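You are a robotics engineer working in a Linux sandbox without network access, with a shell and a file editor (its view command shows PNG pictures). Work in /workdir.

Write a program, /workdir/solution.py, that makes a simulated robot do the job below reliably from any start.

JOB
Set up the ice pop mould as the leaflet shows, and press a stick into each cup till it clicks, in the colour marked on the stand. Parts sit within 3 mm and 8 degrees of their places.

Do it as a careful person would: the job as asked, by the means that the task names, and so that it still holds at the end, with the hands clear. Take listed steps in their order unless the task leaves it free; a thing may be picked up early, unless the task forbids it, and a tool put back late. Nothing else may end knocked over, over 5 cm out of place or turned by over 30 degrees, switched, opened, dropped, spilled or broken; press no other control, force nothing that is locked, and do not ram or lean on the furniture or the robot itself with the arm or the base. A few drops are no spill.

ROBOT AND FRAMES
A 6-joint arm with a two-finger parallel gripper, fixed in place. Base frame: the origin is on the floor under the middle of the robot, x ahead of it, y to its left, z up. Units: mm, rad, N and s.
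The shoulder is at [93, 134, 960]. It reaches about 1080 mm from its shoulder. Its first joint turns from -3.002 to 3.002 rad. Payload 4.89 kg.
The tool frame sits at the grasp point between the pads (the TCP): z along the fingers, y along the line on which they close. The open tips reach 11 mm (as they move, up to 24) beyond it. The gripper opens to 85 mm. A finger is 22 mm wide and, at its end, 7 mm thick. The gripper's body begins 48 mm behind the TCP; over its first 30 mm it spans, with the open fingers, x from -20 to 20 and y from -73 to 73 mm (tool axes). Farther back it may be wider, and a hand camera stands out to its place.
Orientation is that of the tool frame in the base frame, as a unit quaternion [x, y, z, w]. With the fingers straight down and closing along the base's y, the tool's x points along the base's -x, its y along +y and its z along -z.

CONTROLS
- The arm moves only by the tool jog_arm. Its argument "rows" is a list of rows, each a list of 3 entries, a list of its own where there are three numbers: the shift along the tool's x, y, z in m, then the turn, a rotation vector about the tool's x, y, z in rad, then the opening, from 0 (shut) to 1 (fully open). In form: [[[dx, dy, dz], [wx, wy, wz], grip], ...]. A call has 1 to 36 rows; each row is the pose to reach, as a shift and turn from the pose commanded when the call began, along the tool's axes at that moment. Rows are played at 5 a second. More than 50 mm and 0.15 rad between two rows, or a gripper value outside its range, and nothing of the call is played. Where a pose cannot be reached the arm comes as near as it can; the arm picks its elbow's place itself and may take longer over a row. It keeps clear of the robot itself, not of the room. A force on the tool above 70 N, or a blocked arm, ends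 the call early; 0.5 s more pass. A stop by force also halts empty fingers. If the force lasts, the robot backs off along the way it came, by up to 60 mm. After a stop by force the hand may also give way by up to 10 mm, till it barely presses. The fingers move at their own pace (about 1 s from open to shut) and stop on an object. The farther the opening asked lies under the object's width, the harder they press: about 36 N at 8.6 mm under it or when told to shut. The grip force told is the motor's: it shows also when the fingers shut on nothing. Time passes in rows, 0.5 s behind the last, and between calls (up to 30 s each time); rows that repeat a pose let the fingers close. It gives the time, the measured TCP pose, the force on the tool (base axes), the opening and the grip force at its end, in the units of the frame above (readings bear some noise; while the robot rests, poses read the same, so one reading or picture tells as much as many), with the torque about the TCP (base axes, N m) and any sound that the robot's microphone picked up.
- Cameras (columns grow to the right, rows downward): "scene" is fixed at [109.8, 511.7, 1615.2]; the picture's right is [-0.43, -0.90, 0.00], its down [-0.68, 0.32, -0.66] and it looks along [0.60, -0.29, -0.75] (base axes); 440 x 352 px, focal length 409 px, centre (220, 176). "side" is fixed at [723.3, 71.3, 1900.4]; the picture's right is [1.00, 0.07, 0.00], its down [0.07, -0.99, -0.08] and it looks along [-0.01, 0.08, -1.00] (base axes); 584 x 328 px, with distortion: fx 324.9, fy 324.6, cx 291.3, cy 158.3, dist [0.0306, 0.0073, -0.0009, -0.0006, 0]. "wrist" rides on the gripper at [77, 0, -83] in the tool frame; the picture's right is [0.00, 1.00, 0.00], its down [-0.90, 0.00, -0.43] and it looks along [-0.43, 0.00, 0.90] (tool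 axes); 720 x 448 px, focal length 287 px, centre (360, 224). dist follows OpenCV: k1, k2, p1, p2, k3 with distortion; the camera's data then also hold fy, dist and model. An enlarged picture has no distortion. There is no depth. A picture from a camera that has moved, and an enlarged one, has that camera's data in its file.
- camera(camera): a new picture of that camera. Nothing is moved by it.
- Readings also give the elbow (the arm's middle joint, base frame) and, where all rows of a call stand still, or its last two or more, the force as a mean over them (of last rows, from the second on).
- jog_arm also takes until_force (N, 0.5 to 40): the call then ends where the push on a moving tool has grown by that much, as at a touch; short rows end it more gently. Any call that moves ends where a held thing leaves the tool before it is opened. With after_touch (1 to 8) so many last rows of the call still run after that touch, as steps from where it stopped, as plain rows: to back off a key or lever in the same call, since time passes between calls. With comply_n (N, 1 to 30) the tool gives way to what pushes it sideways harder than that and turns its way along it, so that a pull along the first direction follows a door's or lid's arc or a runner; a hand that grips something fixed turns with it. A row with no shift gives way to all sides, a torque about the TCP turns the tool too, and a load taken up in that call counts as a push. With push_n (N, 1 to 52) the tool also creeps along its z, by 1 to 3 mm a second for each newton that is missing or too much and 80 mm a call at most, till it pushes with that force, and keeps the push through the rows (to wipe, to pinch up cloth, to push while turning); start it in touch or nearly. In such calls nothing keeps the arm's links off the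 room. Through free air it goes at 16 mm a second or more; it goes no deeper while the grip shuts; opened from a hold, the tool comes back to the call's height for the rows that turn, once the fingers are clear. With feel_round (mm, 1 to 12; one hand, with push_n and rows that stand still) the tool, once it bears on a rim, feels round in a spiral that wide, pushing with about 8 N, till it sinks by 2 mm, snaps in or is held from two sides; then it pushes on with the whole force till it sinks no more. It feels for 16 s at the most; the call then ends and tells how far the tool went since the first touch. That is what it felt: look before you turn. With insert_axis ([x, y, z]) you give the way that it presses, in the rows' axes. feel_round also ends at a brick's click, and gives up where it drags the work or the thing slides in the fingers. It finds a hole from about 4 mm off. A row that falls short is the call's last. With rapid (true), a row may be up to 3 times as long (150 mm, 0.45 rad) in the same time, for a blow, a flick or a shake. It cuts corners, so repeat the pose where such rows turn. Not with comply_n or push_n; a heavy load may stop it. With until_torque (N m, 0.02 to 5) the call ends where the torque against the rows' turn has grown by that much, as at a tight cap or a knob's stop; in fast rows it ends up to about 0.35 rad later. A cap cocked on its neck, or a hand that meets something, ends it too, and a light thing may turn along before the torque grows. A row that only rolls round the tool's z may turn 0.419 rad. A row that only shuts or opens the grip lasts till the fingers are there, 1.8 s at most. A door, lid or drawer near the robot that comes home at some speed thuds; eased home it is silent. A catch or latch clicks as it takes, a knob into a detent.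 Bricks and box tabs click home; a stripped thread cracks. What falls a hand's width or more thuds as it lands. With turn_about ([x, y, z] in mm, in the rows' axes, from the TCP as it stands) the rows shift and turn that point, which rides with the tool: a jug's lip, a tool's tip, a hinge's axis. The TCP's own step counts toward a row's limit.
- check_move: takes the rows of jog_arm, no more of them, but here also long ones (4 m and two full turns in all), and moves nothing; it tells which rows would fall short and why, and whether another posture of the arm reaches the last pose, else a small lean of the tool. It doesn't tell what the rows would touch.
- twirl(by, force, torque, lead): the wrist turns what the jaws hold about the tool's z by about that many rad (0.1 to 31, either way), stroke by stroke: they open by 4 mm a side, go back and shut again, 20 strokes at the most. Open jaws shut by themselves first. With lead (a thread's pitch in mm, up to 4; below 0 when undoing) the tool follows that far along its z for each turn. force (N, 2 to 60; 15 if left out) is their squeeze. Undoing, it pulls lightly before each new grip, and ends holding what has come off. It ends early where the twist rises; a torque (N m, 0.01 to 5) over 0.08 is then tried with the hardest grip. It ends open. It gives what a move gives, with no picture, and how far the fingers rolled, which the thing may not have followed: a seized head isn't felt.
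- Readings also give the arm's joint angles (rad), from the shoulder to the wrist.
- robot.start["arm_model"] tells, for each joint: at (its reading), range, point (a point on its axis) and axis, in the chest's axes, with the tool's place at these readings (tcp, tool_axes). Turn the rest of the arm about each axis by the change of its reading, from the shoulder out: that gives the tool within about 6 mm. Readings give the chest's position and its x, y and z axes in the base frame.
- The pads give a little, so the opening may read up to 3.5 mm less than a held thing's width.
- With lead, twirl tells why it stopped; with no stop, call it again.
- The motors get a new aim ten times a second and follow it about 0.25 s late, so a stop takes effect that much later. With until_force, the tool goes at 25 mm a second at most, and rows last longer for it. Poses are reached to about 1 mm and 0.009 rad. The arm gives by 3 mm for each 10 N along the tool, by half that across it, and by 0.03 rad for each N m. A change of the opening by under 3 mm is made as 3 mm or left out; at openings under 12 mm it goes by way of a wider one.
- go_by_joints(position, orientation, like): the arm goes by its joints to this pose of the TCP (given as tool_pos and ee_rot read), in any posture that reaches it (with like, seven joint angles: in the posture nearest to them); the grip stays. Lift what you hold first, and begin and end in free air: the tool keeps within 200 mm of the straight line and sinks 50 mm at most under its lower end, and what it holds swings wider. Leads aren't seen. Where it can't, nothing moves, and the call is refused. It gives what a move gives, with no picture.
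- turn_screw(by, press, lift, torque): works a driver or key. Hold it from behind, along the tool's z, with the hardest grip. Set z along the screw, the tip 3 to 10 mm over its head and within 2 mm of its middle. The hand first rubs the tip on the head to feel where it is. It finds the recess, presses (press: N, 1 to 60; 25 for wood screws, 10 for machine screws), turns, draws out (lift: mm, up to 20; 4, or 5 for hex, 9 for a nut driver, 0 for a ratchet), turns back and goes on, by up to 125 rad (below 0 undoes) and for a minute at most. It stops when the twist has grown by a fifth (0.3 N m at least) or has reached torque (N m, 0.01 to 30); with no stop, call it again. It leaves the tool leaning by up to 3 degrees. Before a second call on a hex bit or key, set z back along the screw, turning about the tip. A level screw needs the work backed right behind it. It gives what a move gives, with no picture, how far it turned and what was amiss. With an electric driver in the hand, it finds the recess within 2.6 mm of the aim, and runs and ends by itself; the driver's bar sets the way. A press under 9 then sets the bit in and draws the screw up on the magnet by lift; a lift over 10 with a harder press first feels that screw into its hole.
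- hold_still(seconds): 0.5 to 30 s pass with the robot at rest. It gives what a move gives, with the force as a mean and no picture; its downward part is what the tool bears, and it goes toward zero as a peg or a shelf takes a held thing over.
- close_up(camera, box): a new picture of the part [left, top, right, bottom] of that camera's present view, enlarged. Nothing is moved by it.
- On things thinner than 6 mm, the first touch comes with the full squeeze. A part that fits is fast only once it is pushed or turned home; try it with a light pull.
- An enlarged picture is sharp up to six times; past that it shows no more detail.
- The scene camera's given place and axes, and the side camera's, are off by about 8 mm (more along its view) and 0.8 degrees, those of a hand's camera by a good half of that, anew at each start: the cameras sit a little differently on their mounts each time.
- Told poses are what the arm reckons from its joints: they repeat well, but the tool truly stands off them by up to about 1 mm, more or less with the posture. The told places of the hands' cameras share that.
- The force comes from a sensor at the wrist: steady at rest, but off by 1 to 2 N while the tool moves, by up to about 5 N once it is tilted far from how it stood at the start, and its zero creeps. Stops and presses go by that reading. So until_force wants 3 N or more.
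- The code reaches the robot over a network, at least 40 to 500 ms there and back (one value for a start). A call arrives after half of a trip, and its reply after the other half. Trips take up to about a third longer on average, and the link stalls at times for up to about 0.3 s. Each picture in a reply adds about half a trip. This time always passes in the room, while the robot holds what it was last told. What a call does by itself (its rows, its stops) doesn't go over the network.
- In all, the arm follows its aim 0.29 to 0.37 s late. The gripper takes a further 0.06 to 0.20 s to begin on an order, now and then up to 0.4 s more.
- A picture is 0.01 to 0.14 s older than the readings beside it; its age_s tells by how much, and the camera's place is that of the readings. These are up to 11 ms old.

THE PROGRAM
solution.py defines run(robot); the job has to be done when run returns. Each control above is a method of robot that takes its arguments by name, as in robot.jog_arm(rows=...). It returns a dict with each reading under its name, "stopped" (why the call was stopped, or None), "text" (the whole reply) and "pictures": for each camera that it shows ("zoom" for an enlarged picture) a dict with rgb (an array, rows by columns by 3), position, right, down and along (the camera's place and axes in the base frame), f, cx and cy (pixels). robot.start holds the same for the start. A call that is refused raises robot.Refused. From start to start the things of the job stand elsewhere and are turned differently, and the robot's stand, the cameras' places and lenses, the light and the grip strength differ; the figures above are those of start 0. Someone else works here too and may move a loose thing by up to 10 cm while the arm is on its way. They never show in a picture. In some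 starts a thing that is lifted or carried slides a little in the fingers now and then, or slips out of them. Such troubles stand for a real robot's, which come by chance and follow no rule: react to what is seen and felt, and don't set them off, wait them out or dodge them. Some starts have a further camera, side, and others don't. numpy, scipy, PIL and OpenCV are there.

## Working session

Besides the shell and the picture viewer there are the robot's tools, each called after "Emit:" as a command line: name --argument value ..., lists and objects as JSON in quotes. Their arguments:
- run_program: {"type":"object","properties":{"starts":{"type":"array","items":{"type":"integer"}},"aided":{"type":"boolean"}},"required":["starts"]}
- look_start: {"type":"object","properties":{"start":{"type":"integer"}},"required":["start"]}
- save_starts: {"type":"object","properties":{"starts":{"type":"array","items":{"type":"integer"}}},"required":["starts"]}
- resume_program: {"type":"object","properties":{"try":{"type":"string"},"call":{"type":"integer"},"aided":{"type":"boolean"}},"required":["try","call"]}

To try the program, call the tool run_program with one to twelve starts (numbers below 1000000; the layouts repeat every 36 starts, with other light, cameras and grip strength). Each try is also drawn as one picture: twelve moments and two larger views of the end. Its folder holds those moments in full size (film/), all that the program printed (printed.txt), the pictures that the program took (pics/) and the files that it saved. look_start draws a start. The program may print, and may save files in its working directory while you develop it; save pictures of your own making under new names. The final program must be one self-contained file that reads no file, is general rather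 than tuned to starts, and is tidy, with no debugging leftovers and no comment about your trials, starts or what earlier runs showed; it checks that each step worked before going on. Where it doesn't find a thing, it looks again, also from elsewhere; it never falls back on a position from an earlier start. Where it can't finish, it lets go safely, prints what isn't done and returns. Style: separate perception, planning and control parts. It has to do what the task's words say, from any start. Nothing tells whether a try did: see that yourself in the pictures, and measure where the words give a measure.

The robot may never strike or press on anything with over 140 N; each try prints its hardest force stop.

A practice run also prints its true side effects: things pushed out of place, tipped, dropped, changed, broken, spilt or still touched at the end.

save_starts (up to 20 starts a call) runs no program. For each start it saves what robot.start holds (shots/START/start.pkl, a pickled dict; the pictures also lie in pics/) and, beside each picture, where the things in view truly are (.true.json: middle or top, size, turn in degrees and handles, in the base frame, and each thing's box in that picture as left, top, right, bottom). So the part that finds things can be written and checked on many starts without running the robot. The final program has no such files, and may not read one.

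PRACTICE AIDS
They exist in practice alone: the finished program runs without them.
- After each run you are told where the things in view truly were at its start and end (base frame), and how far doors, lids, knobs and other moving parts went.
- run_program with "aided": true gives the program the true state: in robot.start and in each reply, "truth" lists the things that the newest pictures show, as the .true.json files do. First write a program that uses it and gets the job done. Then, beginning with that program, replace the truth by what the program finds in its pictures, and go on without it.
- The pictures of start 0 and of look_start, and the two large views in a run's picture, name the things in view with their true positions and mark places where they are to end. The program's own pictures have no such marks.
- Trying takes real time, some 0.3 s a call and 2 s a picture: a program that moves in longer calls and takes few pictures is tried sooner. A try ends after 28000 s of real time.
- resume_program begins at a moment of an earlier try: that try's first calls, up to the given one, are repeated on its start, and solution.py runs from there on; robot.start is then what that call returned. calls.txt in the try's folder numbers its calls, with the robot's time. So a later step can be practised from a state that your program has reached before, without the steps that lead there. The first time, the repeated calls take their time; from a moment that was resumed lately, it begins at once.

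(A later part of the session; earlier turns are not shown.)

View /workdir/v/a.png

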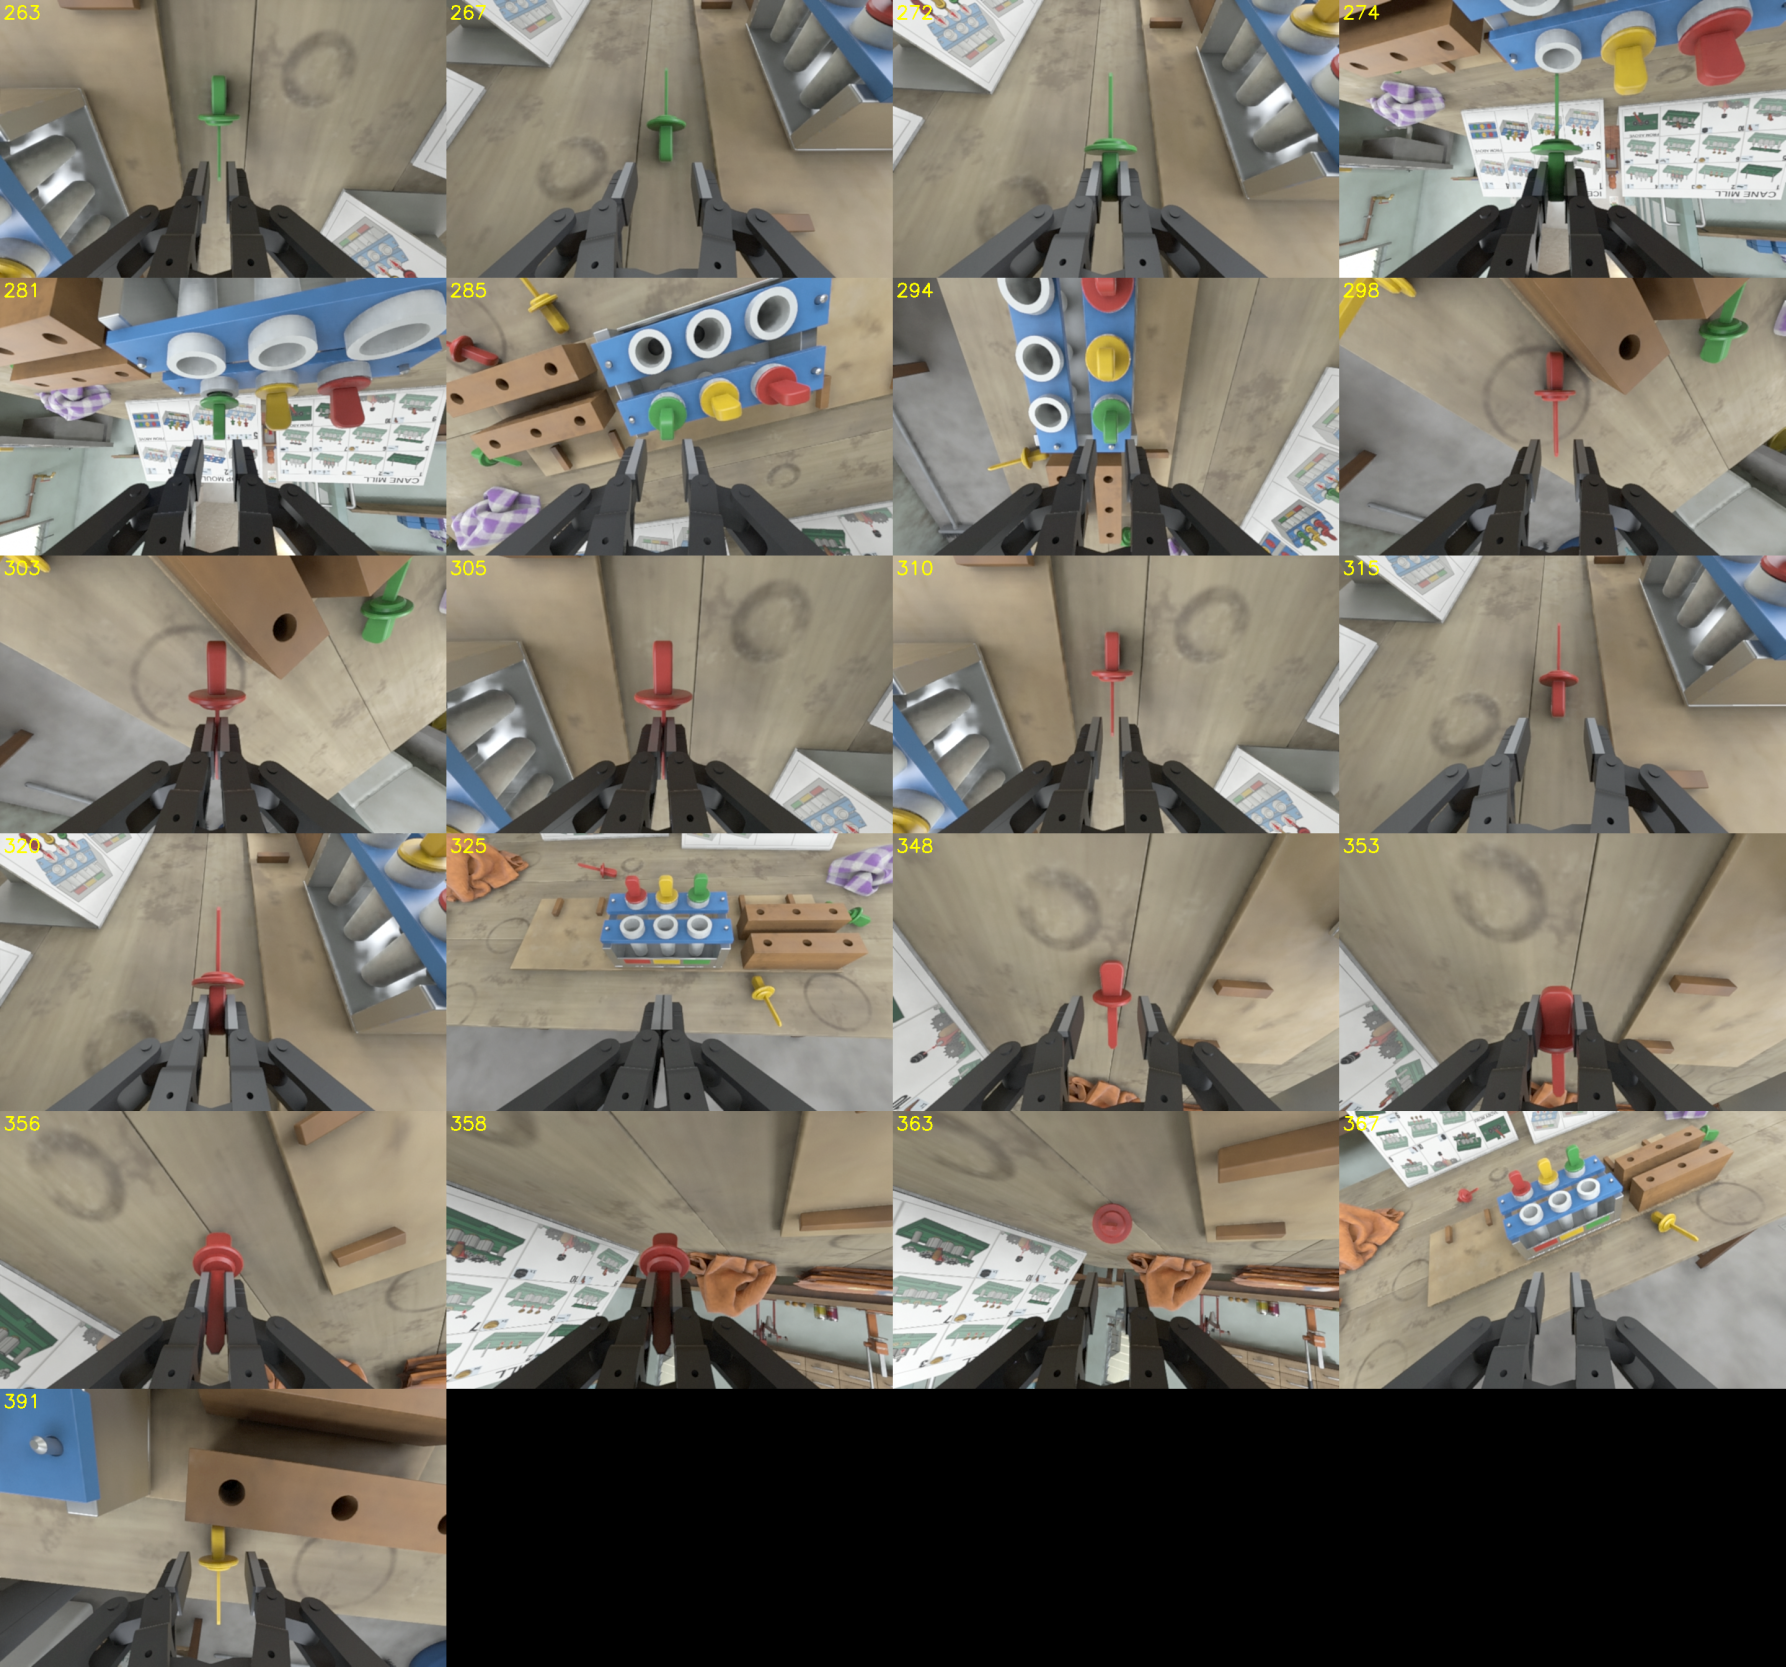

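```bash
cd /workdir; cmp solution.py clean_v3.py && echo same; wc -l solution.py; cat t48.py; ls -d */ | head -50; ls tries 2>/dev/null | tail -15
```

```text
same
2538 solution.py
exec(open('/workdir/cl.py').read())
run='044_start160'
job,P=begun(run); F=invert(job.space.frame)
ims=[]
for n in sorted(P):
    if 262<=n<=392:
        v=View(P[n],job.space.frame,job.arm.lens); T=v.tool
        if T[2,3]<260:
            print(n,T[:3,3].round(0),'lean %.0f'%lean(T)); im=bright(P[n]['rgb'][...,::-1].copy()); cv2.putText(im,str(n),(5,30),0,1,(0,255,255),2); ims.append(im)
mont(ims,4,scale=0.62)
pics/
runs/
shots/
src/
src_bak1/
src_bak2/
src_bak3/
src_bak4/
src_bak5/
src_bak6/
src_bak7/
src_old1/
start0/
v/
```

```bash
cd /workdir; ls runs | tail -15; cat runs/044_start160/printed.txt; wc -l runs/044_start160/calls.txt; cat cl.py
```

```text
044_start149
044_start150
044_start151
044_start152
044_start154
044_start155
044_start156
044_start157
044_start158
044_start159
044_start160
044_start161
fake129
fake136
fake136b
front rail: a rail did not come up
front left stick: the move was cut short
front left stick: the move was cut short
front left stick: the move was cut short
front left stick: no way is found to bring a part there
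Not done: front left stick.
552 runs/044_start160/calls.txt
# rebuild the program's knowledge from the pictures of a clean run
exec(open('/workdir/rl.py').read())
import json
def pics(run):
    calls=[int(l.split()[0]) for l in open(f'/workdir/runs/{run}/calls.txt') if l.split()[-1]=='camera']
    files=sorted(glob.glob(f'/workdir/runs/{run}/pics/*_wrist.png'))[1:]
    assert len(calls)==len(files),(len(calls),len(files))
    out={}
    for n,f in zip(calls,files):
        p=json.load(open(f[:-4]+'.json')); p['rgb']=cv2.imread(f)[...,::-1].copy(); out[n]=p
    return out
def rebuilt(run,like,first=(7,24)):
    P=pics(run); job=job_at(like,min(rec(like)['states'])); job.arm.lens.mount=job.arm.lens.mount.copy()
    return job,P
class Replay:
    """Stands in for the robot: moves are taken as done, pictures come from a clean run."""
    Refused=KeyError
    def __init__(s,run):
        s.start=pickle.load(open('/workdir/shots/%s/start.pkl'%run.split('start')[1],'rb')); s.P=pics(run); s.left=sorted(s.P); s.reply=dict(s.start)
        s.T=pose(s.start['tool_pos'],Rotation.from_quat(s.start['ee_rot']).as_matrix())
    def jog_arm(s,rows,**k):
        s.T=s.T@nudge(np.r_[np.array(rows[-1][0])*1000,rows[-1][1]])
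        return dict(s.reply,tool_pos=s.T[:3,3],ee_rot=Rotation.from_matrix(s.T[:3,:3]).as_quat(),stopped=None)
    def camera(s,camera):
        return dict(pictures=dict(wrist=s.P[s.left.pop(0)]))
def begun(run):
    f='/tmp/%s.pkl'%run; r=Replay(run); job=Job(r)
    if os.path.exists(f): load_state(job,pickle.load(open(f,'rb')))
    else:
        job.begin(); pickle.dump(dump_state(job),open(f,'wb')); print('next picture',r.left[0])
    return job,r.P
def save_fake(job,name,n):
    os.makedirs('/workdir/runs/'+name,exist_ok=True); pickle.dump(dict(start=job.robot.start,states={n:dump_state(job)}),open('/workdir/runs/%s/rec.pkl'%name,'wb'))
lean=lambda T: np.degrees(np.arccos(-T[2,2]))
```

```bash
cd /workdir; cat src/j_hand.py src/k_job.py
```

```text
# ======================================================================================
# Control: taking and placing
# ======================================================================================

CLEAR_HEIGHT = 190.0
TOUCH = 5.0                                         # N; the push that counts as a touch
STEM_DRAG = 18.0                                    # N; more than the drag of a stem going into its cup
PRESS_FORCES = (14.0, 24.0, 34.0, 42.0)             # N
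BOARD_DRAG = 35.0                                   # N; more than it takes to slide the board
SQUEEZE = dict(rail=7, cup=4, stick=30, board=10)   # the opening asked lies this far under the width
PLAY = dict(rail=3.0, cup=4.0, stick=46.0)          # first touched lower than this, a part has found its place


class Hand:
    """Picks parts up and puts them down, checking each step by sight and touch."""

    def __init__(self, arm, scene):
        self.arm, self.space, self.scene = arm, arm.space, scene
        self.held = self.grip = None    # the part in the fingers, and its pose in the tool frame
        self.grip_doubt = NEAR
        self.lifted_from = None         # the tool's pose before the lift, while the part hangs free

    def make(self, move, wary):
        """Carries a move out. If wary, it first makes sure of the things round the part, too."""
        if isinstance(move.goal, ToSeat):
            move.goal.seat.clicked &= move.goal.in_place
            self.arm.listener = move.goal.seat.hear
        self._take(move.part, move.grasp, wary)
        if not move.goal.in_place:
            self._lift()
            self._measure_grip(self.arm.look())
        self._put(move.goal)

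    def slide_board(self, slide):
        """Takes the rack between the fingers and slowly slides the board. A second, short pull
        makes up for what the arm gives under the drag."""
        arm, grasp = self.arm, slide.grasp
        arm.set_opening(grasp.opening)
        self._go(grasp.tool @ shift(z=-BACK_OFF))
        arrived = arm.move(grasp.tool, until_force=TOUCH)
        if arrived:
            arm.set_opening(grasp.hold.width - SQUEEZE["board"])
            arm.relax()
            start = arm.place
            for _ in range(2):
                lacking = pose((start + slide.way - arm.place) * (1, 1, 0))
                arrived = arrived and arm.holding and arm.move(lacking @ arm.pose, 4.0, rest=2, until_force=BOARD_DRAG)
            self.scene.shift_board((arm.place - start) * (1, 1, 0))
            arm.relax()
            arm.set_opening(grasp.opening)
        arm.move(arm.pose @ shift(z=-BACK_OFF), rest=2, until_force=2 * TOUCH)
        if not arrived:
            raise Setback("it did not slide all the way")
        self._rise()

    def put_away(self):
        """Lets go of whatever is still held, on free ground or where it came from, and rises."""
        if self.lifted_from is not None and self.arm.holding:
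            with contextlib.suppress(Setback):
                self._put(ToParking(self.space, self.scene, self.held))
        if self.lifted_from is not None and self.arm.holding:
            with contextlib.suppress(Setback):
                self._go(shift(z=lift_for(self.held) + 10) @ self.lifted_from)
            self.arm.move(shift(z=self.lifted_from[2, 3] - self.arm.pose[2, 3]) @ self.arm.pose, until_force=TOUCH)
        if self.held and self.arm.holding:
            self._let_go()
        self.held = self.lifted_from = None
        self._rise()

    def _go(self, tool):
        """Travels to a pose by a clear way."""
        way = self._way_to(tool)
        path = self.space.carrying_route(*way, self.scene.front) if self.held else self.space.route(*way)
        if path is None:
            raise Setback("there is no clear way")
        if not self.arm.follow(path, CARRY_STEP if self.held else TRAVEL_STEP):
            raise Setback("the move was cut short")

    def _way_to(self, tool):
        """What has to be known to find a route from here."""
        load = load_of(self.held, self.grip) if self.held else None
        return self.arm.pose, tool, self.arm.opening, self.scene.obstacles(self.held), load

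    def _rise(self):
        """Brings the empty hand up, clear of all the work."""
        joints = self.space.raised(self.arm.pose, CLEAR_HEIGHT)
        if joints is not None and self.arm.pose[2, 3] < CLEAR_HEIGHT - 5:
            tool = self.space.tools(joints)[0]
            try:
                self._go(tool)
            except Setback:
                self.arm.move(tool, until_force=2 * TOUCH)

    def _take(self, part, grasp, wary):
        """Shuts the fingers on a part."""
        self.arm.set_opening(grasp.opening)
        self._go(grasp.tool @ shift(z=-BACK_OFF))
        tool = self._aim_at(part, grasp, wary)
        self.arm.move(tool @ shift(z=-BACK_OFF + 5))
        if not self.arm.move(tool, until_force=TOUCH):
            if distance(self.arm.pose, tool) > min(4, grasp.hold.depth - 2):
                self.arm.move(tool @ shift(z=-BACK_OFF))
                raise Setback(f"the fingers met something on the way to a {part.kind}")
            self.arm.move(shift(z=0.8) @ self.arm.pose)
        self.arm.set_opening(max(grasp.hold.width - SQUEEZE[part.kind], 0))
        self.held, self.grip = part, invert(self.arm.pose) @ part.pose
        if not self.arm.holding or self.arm.opening < grasp.hold.narrowest - 4:
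            self._let_go(grasp.opening)
            raise Setback(f"the fingers shut beside a {part.kind}")
        self.grip, self.grip_doubt = grasp.hold.settled(self.grip, self.arm.opening)

    def _aim_at(self, part, grasp, wary):
        """Looks at the part from close by, and lets the planned grasp follow it."""
        scene, before, views, others = self.scene, part.pose, [self.arm.look()], self.scene.things(part)
        if not confirm(views, part, others, NEAR, nearby(views, part, others)):
            raise Setback(f"a {part.kind} is not where it was seen")
        if wary and any(is_missing(views, other, scene.things(other)) for other in scene.loose
                        if other is not part and distance(other.pose, grasp.tool) < 250):
            raise Setback("something near has been moved")
        tool = followed(grasp, part, before)
        if not alike(tool, grasp.tool, 8, rad(15)):
            raise SecondThought(f"the {part.kind} lies otherwise than it seemed")
        return tool

    def _lift(self):
        start = self.arm.pose
        if not self.arm.move(shift(z=lift_for(self.held)) @ start, rest=2, until_force=2 * TOUCH):
            if self.arm.holding:
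                self.arm.move(start, until_force=TOUCH)
            raise Setback(f"a {self.held.kind} did not come up")
        self.lifted_from = start

    def _measure_grip(self, view):
        """Finds how the part sits in the fingers, also after it has slid."""
        part, others = self.held, self.scene.things(self.held)
        part.pose = view.tool @ self.grip
        if not confirm([view], part, others, self.grip_doubt, nearby([view], part, others, view.tool[:3, 1])):
            raise Setback(f"the {part.kind} is not seen in the fingers")
        self.grip = invert(view.tool) @ part.pose

    def _placings(self, goal):
        return placings(self.space, self.held, self.grip, self.arm.opening, goal,
                        self.scene.obstacles(self.held), self.arm.pose, NEEDED)

    def _choose_placing(self, goal):
        """The best way to the goal for the part as it is held, or else to a goal on the way there."""
        goals = [goal] if np.isfinite(goal.suits(slant_of(self.grip), self.arm.opening)) else []
        if isinstance(goal, ToSeat):
            goals += [ToSeat(goal.seat, goal.stand, loosely=True)] * (self.held.kind == "stick")
            goals += [ToParking(self.space, self.scene, self.held)]
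        for option in goals:
            for placing in self._placings(option)[:8]:
                if self.space.route(*self._way_to(shift(z=option.lift) @ placing.tool)) is not None:
                    return placing
        raise Setback(f"the {self.held.kind} cannot be put down as it is held")

    def _hover(self, goal):
        """Brings the held part over its goal, and corrects by sight till it hangs right."""
        for attempt in range(6):
            placing = self._choose_placing(goal)
            goal, above = placing.goal, shift(z=placing.goal.lift) @ placing.tool
            if attempt and alike(self.arm.pose, above, 5, 0.05):
                return placing
            self._go(above)
            view = self.arm.look()
            self._measure_grip(view)
            trust = 0.0 if self.held.kind == "rail" else 0.5    # a rail hides most of the stand
            if isinstance(goal, ToSeat) and not self.scene.follow_mould(view, trust):
                raise Setback("the stand is not where it was seen")
        raise Setback(f"the {self.held.kind} keeps shifting in the fingers")

    def _has_sunk(self, placing):
        """Whether the held part is low enough to have found its place."""
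        goal, play = placing.goal, 20.0
        if isinstance(goal, ToSeat):
            play = PLAY[self.held.kind] - goal.loosely * (placing.part[2, 3] - goal.place[2, 3])
        return self.arm.pose[2, 3] - placing.tool[2, 3] < play

    def _feel_for_pegs(self, placing):
        """A rail has little play on its pegs. If it rests on them, it is pressed a little, and then moved about."""
        if self.arm.holding and not self._has_sunk(placing):
            self.arm.move(shift(z=-1.5) @ placing.tool, step=2.0, until_force=2 * TOUCH)
        if self.arm.holding and not self._has_sunk(placing):
            self.arm.feel_down()

    def _lower(self, goal):
        """Lowers the held part till it has found its place; after a miss it looks and tries again."""
        for _ in range(4):
            placing = self._hover(goal)
            goal, above = placing.goal, shift(z=placing.goal.lift) @ placing.tool
            self.arm.move(above, rest=1)
            self.arm.move(shift(z=-1.5) @ placing.tool, step=5.0, until_force=TOUCH)
            if self.held.kind == "rail":
                self._feel_for_pegs(placing)
            if not self.arm.holding:
                raise Setback(f"the {self.held.kind} slipped out")
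            if self._has_sunk(placing):
                self.lifted_from = None
                return placing
            self.arm.move(shift(z=above[2, 3] - self.arm.pose[2, 3]) @ self.arm.pose, rest=2)
        raise Setback(f"the {self.held.kind} does not go into its place")

    def _set_straight(self, goal):
        """Turns a stick that stands in its cup upright and the right way round, at its present height."""
        found = self._placings(goal)
        if not found:
            raise Setback("the stick cannot be turned as it is held")
        now = self.arm.pose @ self.grip
        way = step_between(now, shift(z=max(now[2, 3] - found[0].part[2, 3], 0)) @ found[0].part)
        path = [now @ nudge(share * way) @ invert(self.grip) for share in np.linspace(0, 1, 20)]
        if not self.arm.play(paced(path, 3.0), rest=1):
            raise Setback("the stick does not turn")
        return found[0]

    def _push_in(self, placing):
        """Pushes a stick into its cup and then, unless it is to stay loose, harder and harder till it has clicked.
        The hardest pushes are kept for a grip from above; from the side, the stick would pivot in the fingers."""
        arm, tool, goal = self.arm, placing.tool, placing.goal
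        if arm.pose[2, 3] > tool[2, 3] + 4:
            arm.move(tool, step=5.0, until_force=STEM_DRAG)
        for force in PRESS_FORCES[:0 if goal.loosely else 2 if slant_of(self.grip) > STEEP else None]:
            arm.move(shift(z=-0.5 * force) @ tool, step=1.4, until_force=float(np.clip(force - arm.push, 3, 40)))
            if goal.seat.clicked:
                break
        goal.seat.squared = not goal.loosely and arm.opening < BROAD_GRIP
        arm.ease()

    def _let_go(self, opening=None):
        self.held.pose = self.arm.pose @ self.grip
        self.held = self.lifted_from = None
        self.arm.set_opening(opening or self.arm.opening + RELEASE_PLAY)
        self.arm.move(self.arm.pose @ shift(z=-BACK_OFF), rest=2, until_force=2 * TOUCH)

    def _put(self, goal):
        """Puts the held part down, and makes sure that it is there."""
        part, scene = self.held, self.scene
        placing = self._set_straight(goal) if goal.in_place else self._lower(goal)
        goal, seating = placing.goal, isinstance(placing.goal, ToSeat)
        if seating and part.kind == "stick":
            self._push_in(placing)
        self._let_go()
        if part.kind == "rail" and not seating:
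            part.pose = levelled(part.pose, RAIL_STARTS[0][2, 3])
        views, others = [self.arm.look()], scene.things(part)
        guesses = nearby(views, part, others)
        if seating:
            guesses = itertools.chain([pose(goal.place[:3, 3], axes_from(Z, part.pose[:3, 0]))], guesses)
        if not confirm(views, part, others, NEAR, guesses):
            raise Setback(f"the {part.kind} is not seen where it was put")
        if seating and goal.seat.fits(part, scene.stand) and (part.kind != "stick" or goal.seat.clicked):
            scene.put_in(part, goal.seat)
            scene.follow_mould(views[0])
        self._rise()
# ======================================================================================
# Control: the job
# ======================================================================================

MOST_SURVEYS = 3        # in a row, for a part that is not found or cannot be reached
MOST_SLIDES = 3         # of the board, out of the way; as many more may bring it back
BOARD_PLAY = 3.0        # this near to where it first lay, the board is in its place


class Job:
    """Works through the leaflet's steps. After any setback it looks again and plans anew."""

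    def __init__(self, robot):
        self.robot, self.space = robot, Space(robot.start)
        self.arm = Arm(robot, self.space)
        self.surveyor = Surveyor(self.arm)
        self.steps = leaflet_steps()
        self.seats = [seat for step in self.steps for seat in step]
        self.scene = self.hand = self.planner = None
        self.surveys = 0                # since the latest move
        self.slides = 0

    def begin(self):
        self.scene = self.surveyor.first_survey(self.seats)
        self.hand = Hand(self.arm, self.scene)
        self.planner = Planner(self.space, self.scene, self.steps)
        self.surveys = 1

    def survey(self):
        self.surveyor.survey(self.scene)
        self.surveys += 1

    def advance(self, seat, move):
        """Makes one move toward filling the seat."""
        seat.attempts += 1
        move.part.parkings += isinstance(move.goal, ToParking)
        self.surveys = 0
        try:
            self.hand.make(move, wary=seat.setbacks < 2)
        except SecondThought:
            pass
        except (Setback, self.robot.Refused) as setback:
            print(f"{seat.name}: {setback}")
            seat.setbacks += 1
            self.planner.failed.append(move.grasp.tool)
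            self.hand.put_away()
            self.survey()

    def slide(self, slide):
        """Slides the board, and looks where everything is then."""
        self.slides += 1
        self.surveys = 0
        try:
            self.hand.slide_board(slide)
        except (Setback, self.robot.Refused) as setback:
            print(f"board: {setback}")
            self.hand.put_away()
        self.survey()

    def serve(self, seats):
        """Does the next thing for the open seats: a move, else a new look, else a slide of the board."""
        if choice := self.planner.next_move(self.arm.pose):
            self.advance(*choice)
        elif self.surveys and self.slides < MOST_SLIDES and (slide := self.planner.freeing_slide(self.arm.pose)):
            self.slide(slide)
        elif self.surveys < MOST_SURVEYS:
            self.survey()
        else:
            for seat in seats:
                print(f"{seat.name}: no way is found to bring a part there")
                seat.attempts = MOST_ATTEMPTS

    @property
    def board_astray(self):
        return self.slides > 0 and distance(self.scene.board.pose, np.eye(4)) > BOARD_PLAY

    def work(self):
        """Fills the seats, and brings the board back if it was slid. The work is looked over
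        before the first stick goes in, and at the end."""
        sticks_begun = False
        while True:
            seats = self.planner.open_seats()
            if not self.surveys and (not seats or seats[0].kind == "stick" and not sticks_begun):
                self.survey()
            elif seats:
                sticks_begun |= seats[0].kind == "stick"
                self.serve(seats)
            elif (self.board_astray and self.slides < 2 * MOST_SLIDES
                  and (slide := self.planner.slide(-self.scene.board.pose[:3, 3], self.arm.pose))):
                self.slide(slide)
            else:
                return

    def run(self):
        try:
            self.begin()
            self.work()
        except Exception as error:      # whatever has gone wrong, the hand has to end empty and clear
            print(f"The job is given up: {error}")
            if self.hand:
                    self.hand.put_away()
        left = [seat.name for seat in self.seats if not seat.part]
        left += ["sliding the board back"] * self.board_astray
        left += ["the last check of the mould"] * bool(self.scene and not self.scene.mould_seen)
        print(f"Not done: {', '.join(left)}." if left else "The mould is set up.")


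def run(robot):
    Job(robot).run()
```

```bash
cd /workdir; sed -n 385,552p runs/044_start160/calls.txt | awk '{printf "%s | ", $0} NR%6==0 {print ""}' | cut -c1-260 | head -40; sed -i 's/262<=n<=392/392<=n<=552/' t48.py; OMP_NUM_THREADS=1 python3 t48.py
```

```text
385 1031.8 s camera | 386 1036.8 s jog_arm | 387 1036.9 s camera | 388 1068.6 s jog_arm | 389 1076.5 s jog_arm | 390 1077.4 s jog_arm | 
391 1077.5 s camera | 392 1078.6 s jog_arm | 393 1081.2 s jog_arm | 394 1083.1 s jog_arm | 395 1085.8 s jog_arm | 396 1085.9 s camera | 
397 1094.0 s jog_arm | 398 1094.1 s camera | 399 1095.8 s jog_arm | 400 1098.7 s jog_arm | 401 1100.4 s jog_arm | 402 1103.5 s jog_arm | 
403 1103.6 s camera | 404 1105.9 s jog_arm | 405 1116.4 s jog_arm | 406 1123.4 s jog_arm | 407 1123.5 s camera | 408 1124.6 s jog_arm | 
409 1127.3 s jog_arm | 410 1129.2 s jog_arm | 411 1131.9 s jog_arm | 412 1132.0 s camera | 413 1140.5 s jog_arm | 414 1140.5 s camera | 
415 1142.1 s jog_arm | 416 1145.0 s jog_arm | 417 1147.3 s jog_arm | 418 1148.8 s jog_arm | 419 1151.9 s jog_arm | 420 1152.0 s camera | 
421 1153.8 s jog_arm | 422 1157.7 s jog_arm | 423 1165.1 s jog_arm | 424 1165.2 s camera | 425 1166.5 s jog_arm | 426 1169.1 s jog_arm | 
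427 1170.8 s jog_arm | 428 1173.5 s jog_arm | 429 1174.6 s jog_arm | 430 1176.2 s jog_arm | 431 1178.8 s jog_arm | 432 1180.3 s jog_arm | 
433 1183.5 s jog_arm | 434 1183.5 s camera | 435 1185.3 s jog_arm | 436 1189.1 s jog_arm | 437 1194.2 s jog_arm | 438 1194.3 s camera | 
439 1195.4 s jog_arm | 440 1197.9 s jog_arm | 441 1199.6 s jog_arm | 442 1202.3 s jog_arm | 443 1202.5 s camera | 444 1208.9 s jog_arm | 
445 1209.0 s camera | 446 1210.8 s jog_arm | 447 1213.7 s jog_arm | 448 1215.2 s jog_arm | 449 1218.3 s jog_arm | 450 1218.5 s camera | 
451 1221.8 s jog_arm | 452 1225.3 s jog_arm | 453 1229.6 s jog_arm | 454 1229.7 s camera | 455 1230.9 s jog_arm | 456 1233.4 s jog_arm | 
457 1235.3 s jog_arm | 458 1238.0 s jog_arm | 459 1238.2 s camera | 460 1247.5 s jog_arm | 461 1247.6 s camera | 462 1249.5 s jog_arm | 
463 1249.6 s camera | 464 1251.0 s jog_arm | 465 1255.1 s jog_arm | 466 1256.8 s jog_arm | 467 1260.0 s jog_arm | 468 1260.1 s camera | 
469 1261.6 s jog_arm | 470 1265.5 s jog_arm | 471 1270.0 s jog_arm | 472 1270.1 s camera | 473 1271.3 s jog_arm | 474 1273.9 s jog_arm | 
475 1275.6 s jog_arm | 476 1276.9 s jog_arm | 477 1279.6 s jog_arm | 478 1281.1 s jog_arm | 479 1284.2 s jog_arm | 480 1284.3 s camera | 
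481 1293.3 s jog_arm | 482 1297.9 s jog_arm | 483 1298.0 s camera | 484 1299.0 s jog_arm | 485 1301.6 s jog_arm | 486 1303.5 s jog_arm | 
487 1306.2 s jog_arm | 488 1306.3 s camera | 489 1314.6 s jog_arm | 490 1317.5 s jog_arm | 491 1317.7 s camera | 492 1320.8 s jog_arm | 
493 1320.9 s camera | 494 1328.9 s jog_arm | 495 1330.8 s jog_arm | 496 1330.9 s camera | 497 1333.7 s jog_arm | 498 1333.8 s camera | 
499 1340.0 s jog_arm | 500 1340.1 s camera | 501 1343.1 s jog_arm | 502 1343.2 s camera | 503 1350.2 s jog_arm | 504 1350.3 s camera | 
505 1357.6 s jog_arm | 506 1357.7 s camera | 507 1365.8 s jog_arm | 508 1367.4 s jog_arm | 509 1367.5 s camera | 510 1371.2 s jog_arm | 
511 1371.3 s camera | 512 1408.6 s jog_arm | 513 1408.7 s camera | 514 1411.9 s jog_arm | 515 1412.0 s camera | 516 1420.1 s jog_arm | 
517 1422.0 s jog_arm | 518 1422.1 s camera | 519 1424.9 s jog_arm | 520 1425.0 s camera | 521 1431.6 s jog_arm | 522 1431.7 s camera | 
523 1434.6 s jog_arm | 524 1434.7 s camera | 525 1438.1 s jog_arm | 526 1438.2 s camera | 527 1446.3 s jog_arm | 528 1447.6 s jog_arm | 
529 1447.7 s camera | 530 1452.2 s jog_arm | 531 1452.3 s camera | 532 1459.7 s jog_arm | 533 1459.8 s camera | 534 1488.5 s jog_arm | 
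535 1488.6 s camera | 536 1496.7 s jog_arm | 537 1498.5 s jog_arm | 538 1498.6 s camera | 539 1501.4 s jog_arm | 540 1501.5 s camera | 
541 1506.9 s jog_arm | 542 1507.0 s camera | 543 1510.4 s jog_arm | 544 1510.5 s camera | 545 1513.6 s jog_arm | 546 1513.7 s camera | 
547 1521.1 s jog_arm | 548 1521.2 s camera | 549 1526.1 s jog_arm | 550 1526.2 s camera | 551 1530.7 s jog_arm | 552 1530.8 s camera | 
396 [172. -95.  66.] lean 5
398 [-104.  185.   67.] lean 5
403 [-101.  185.   76.] lean 5
407 [-136.  184.   71.] lean 32
412 [-111.  185.   68.] lean 32
414 [ 12. -43. 207.] lean 75
420 [ 47. -77. 148.] lean 75
424 [  1. -33. 191.] lean 1
434 [  4. -32. 184.] lean 2
438 [391.   4.  87.] lean 40
443 [390.  37.  88.] lean 40
445 [-67. 178.  98.] lean 17
450 [-56. 167. 103.] lean 18
454 [-16. 154.  62.] lean 44
459 [-47. 175.  67.] lean 44
461 [ 52. -50. 211.] lean 57
463 [ 51. -51. 206.] lean 64
468 [ 41. -95. 156.] lean 65
472 [ 58. -31. 196.] lean 1
480 [ 56. -31. 192.] lean 0
483 [-272.  246.   67.] lean 37
488 [-244.  227.   68.] lean 37
491 [  43. -241.  222.] lean 56
513 [  -7. -203.  218.] lean 50
```

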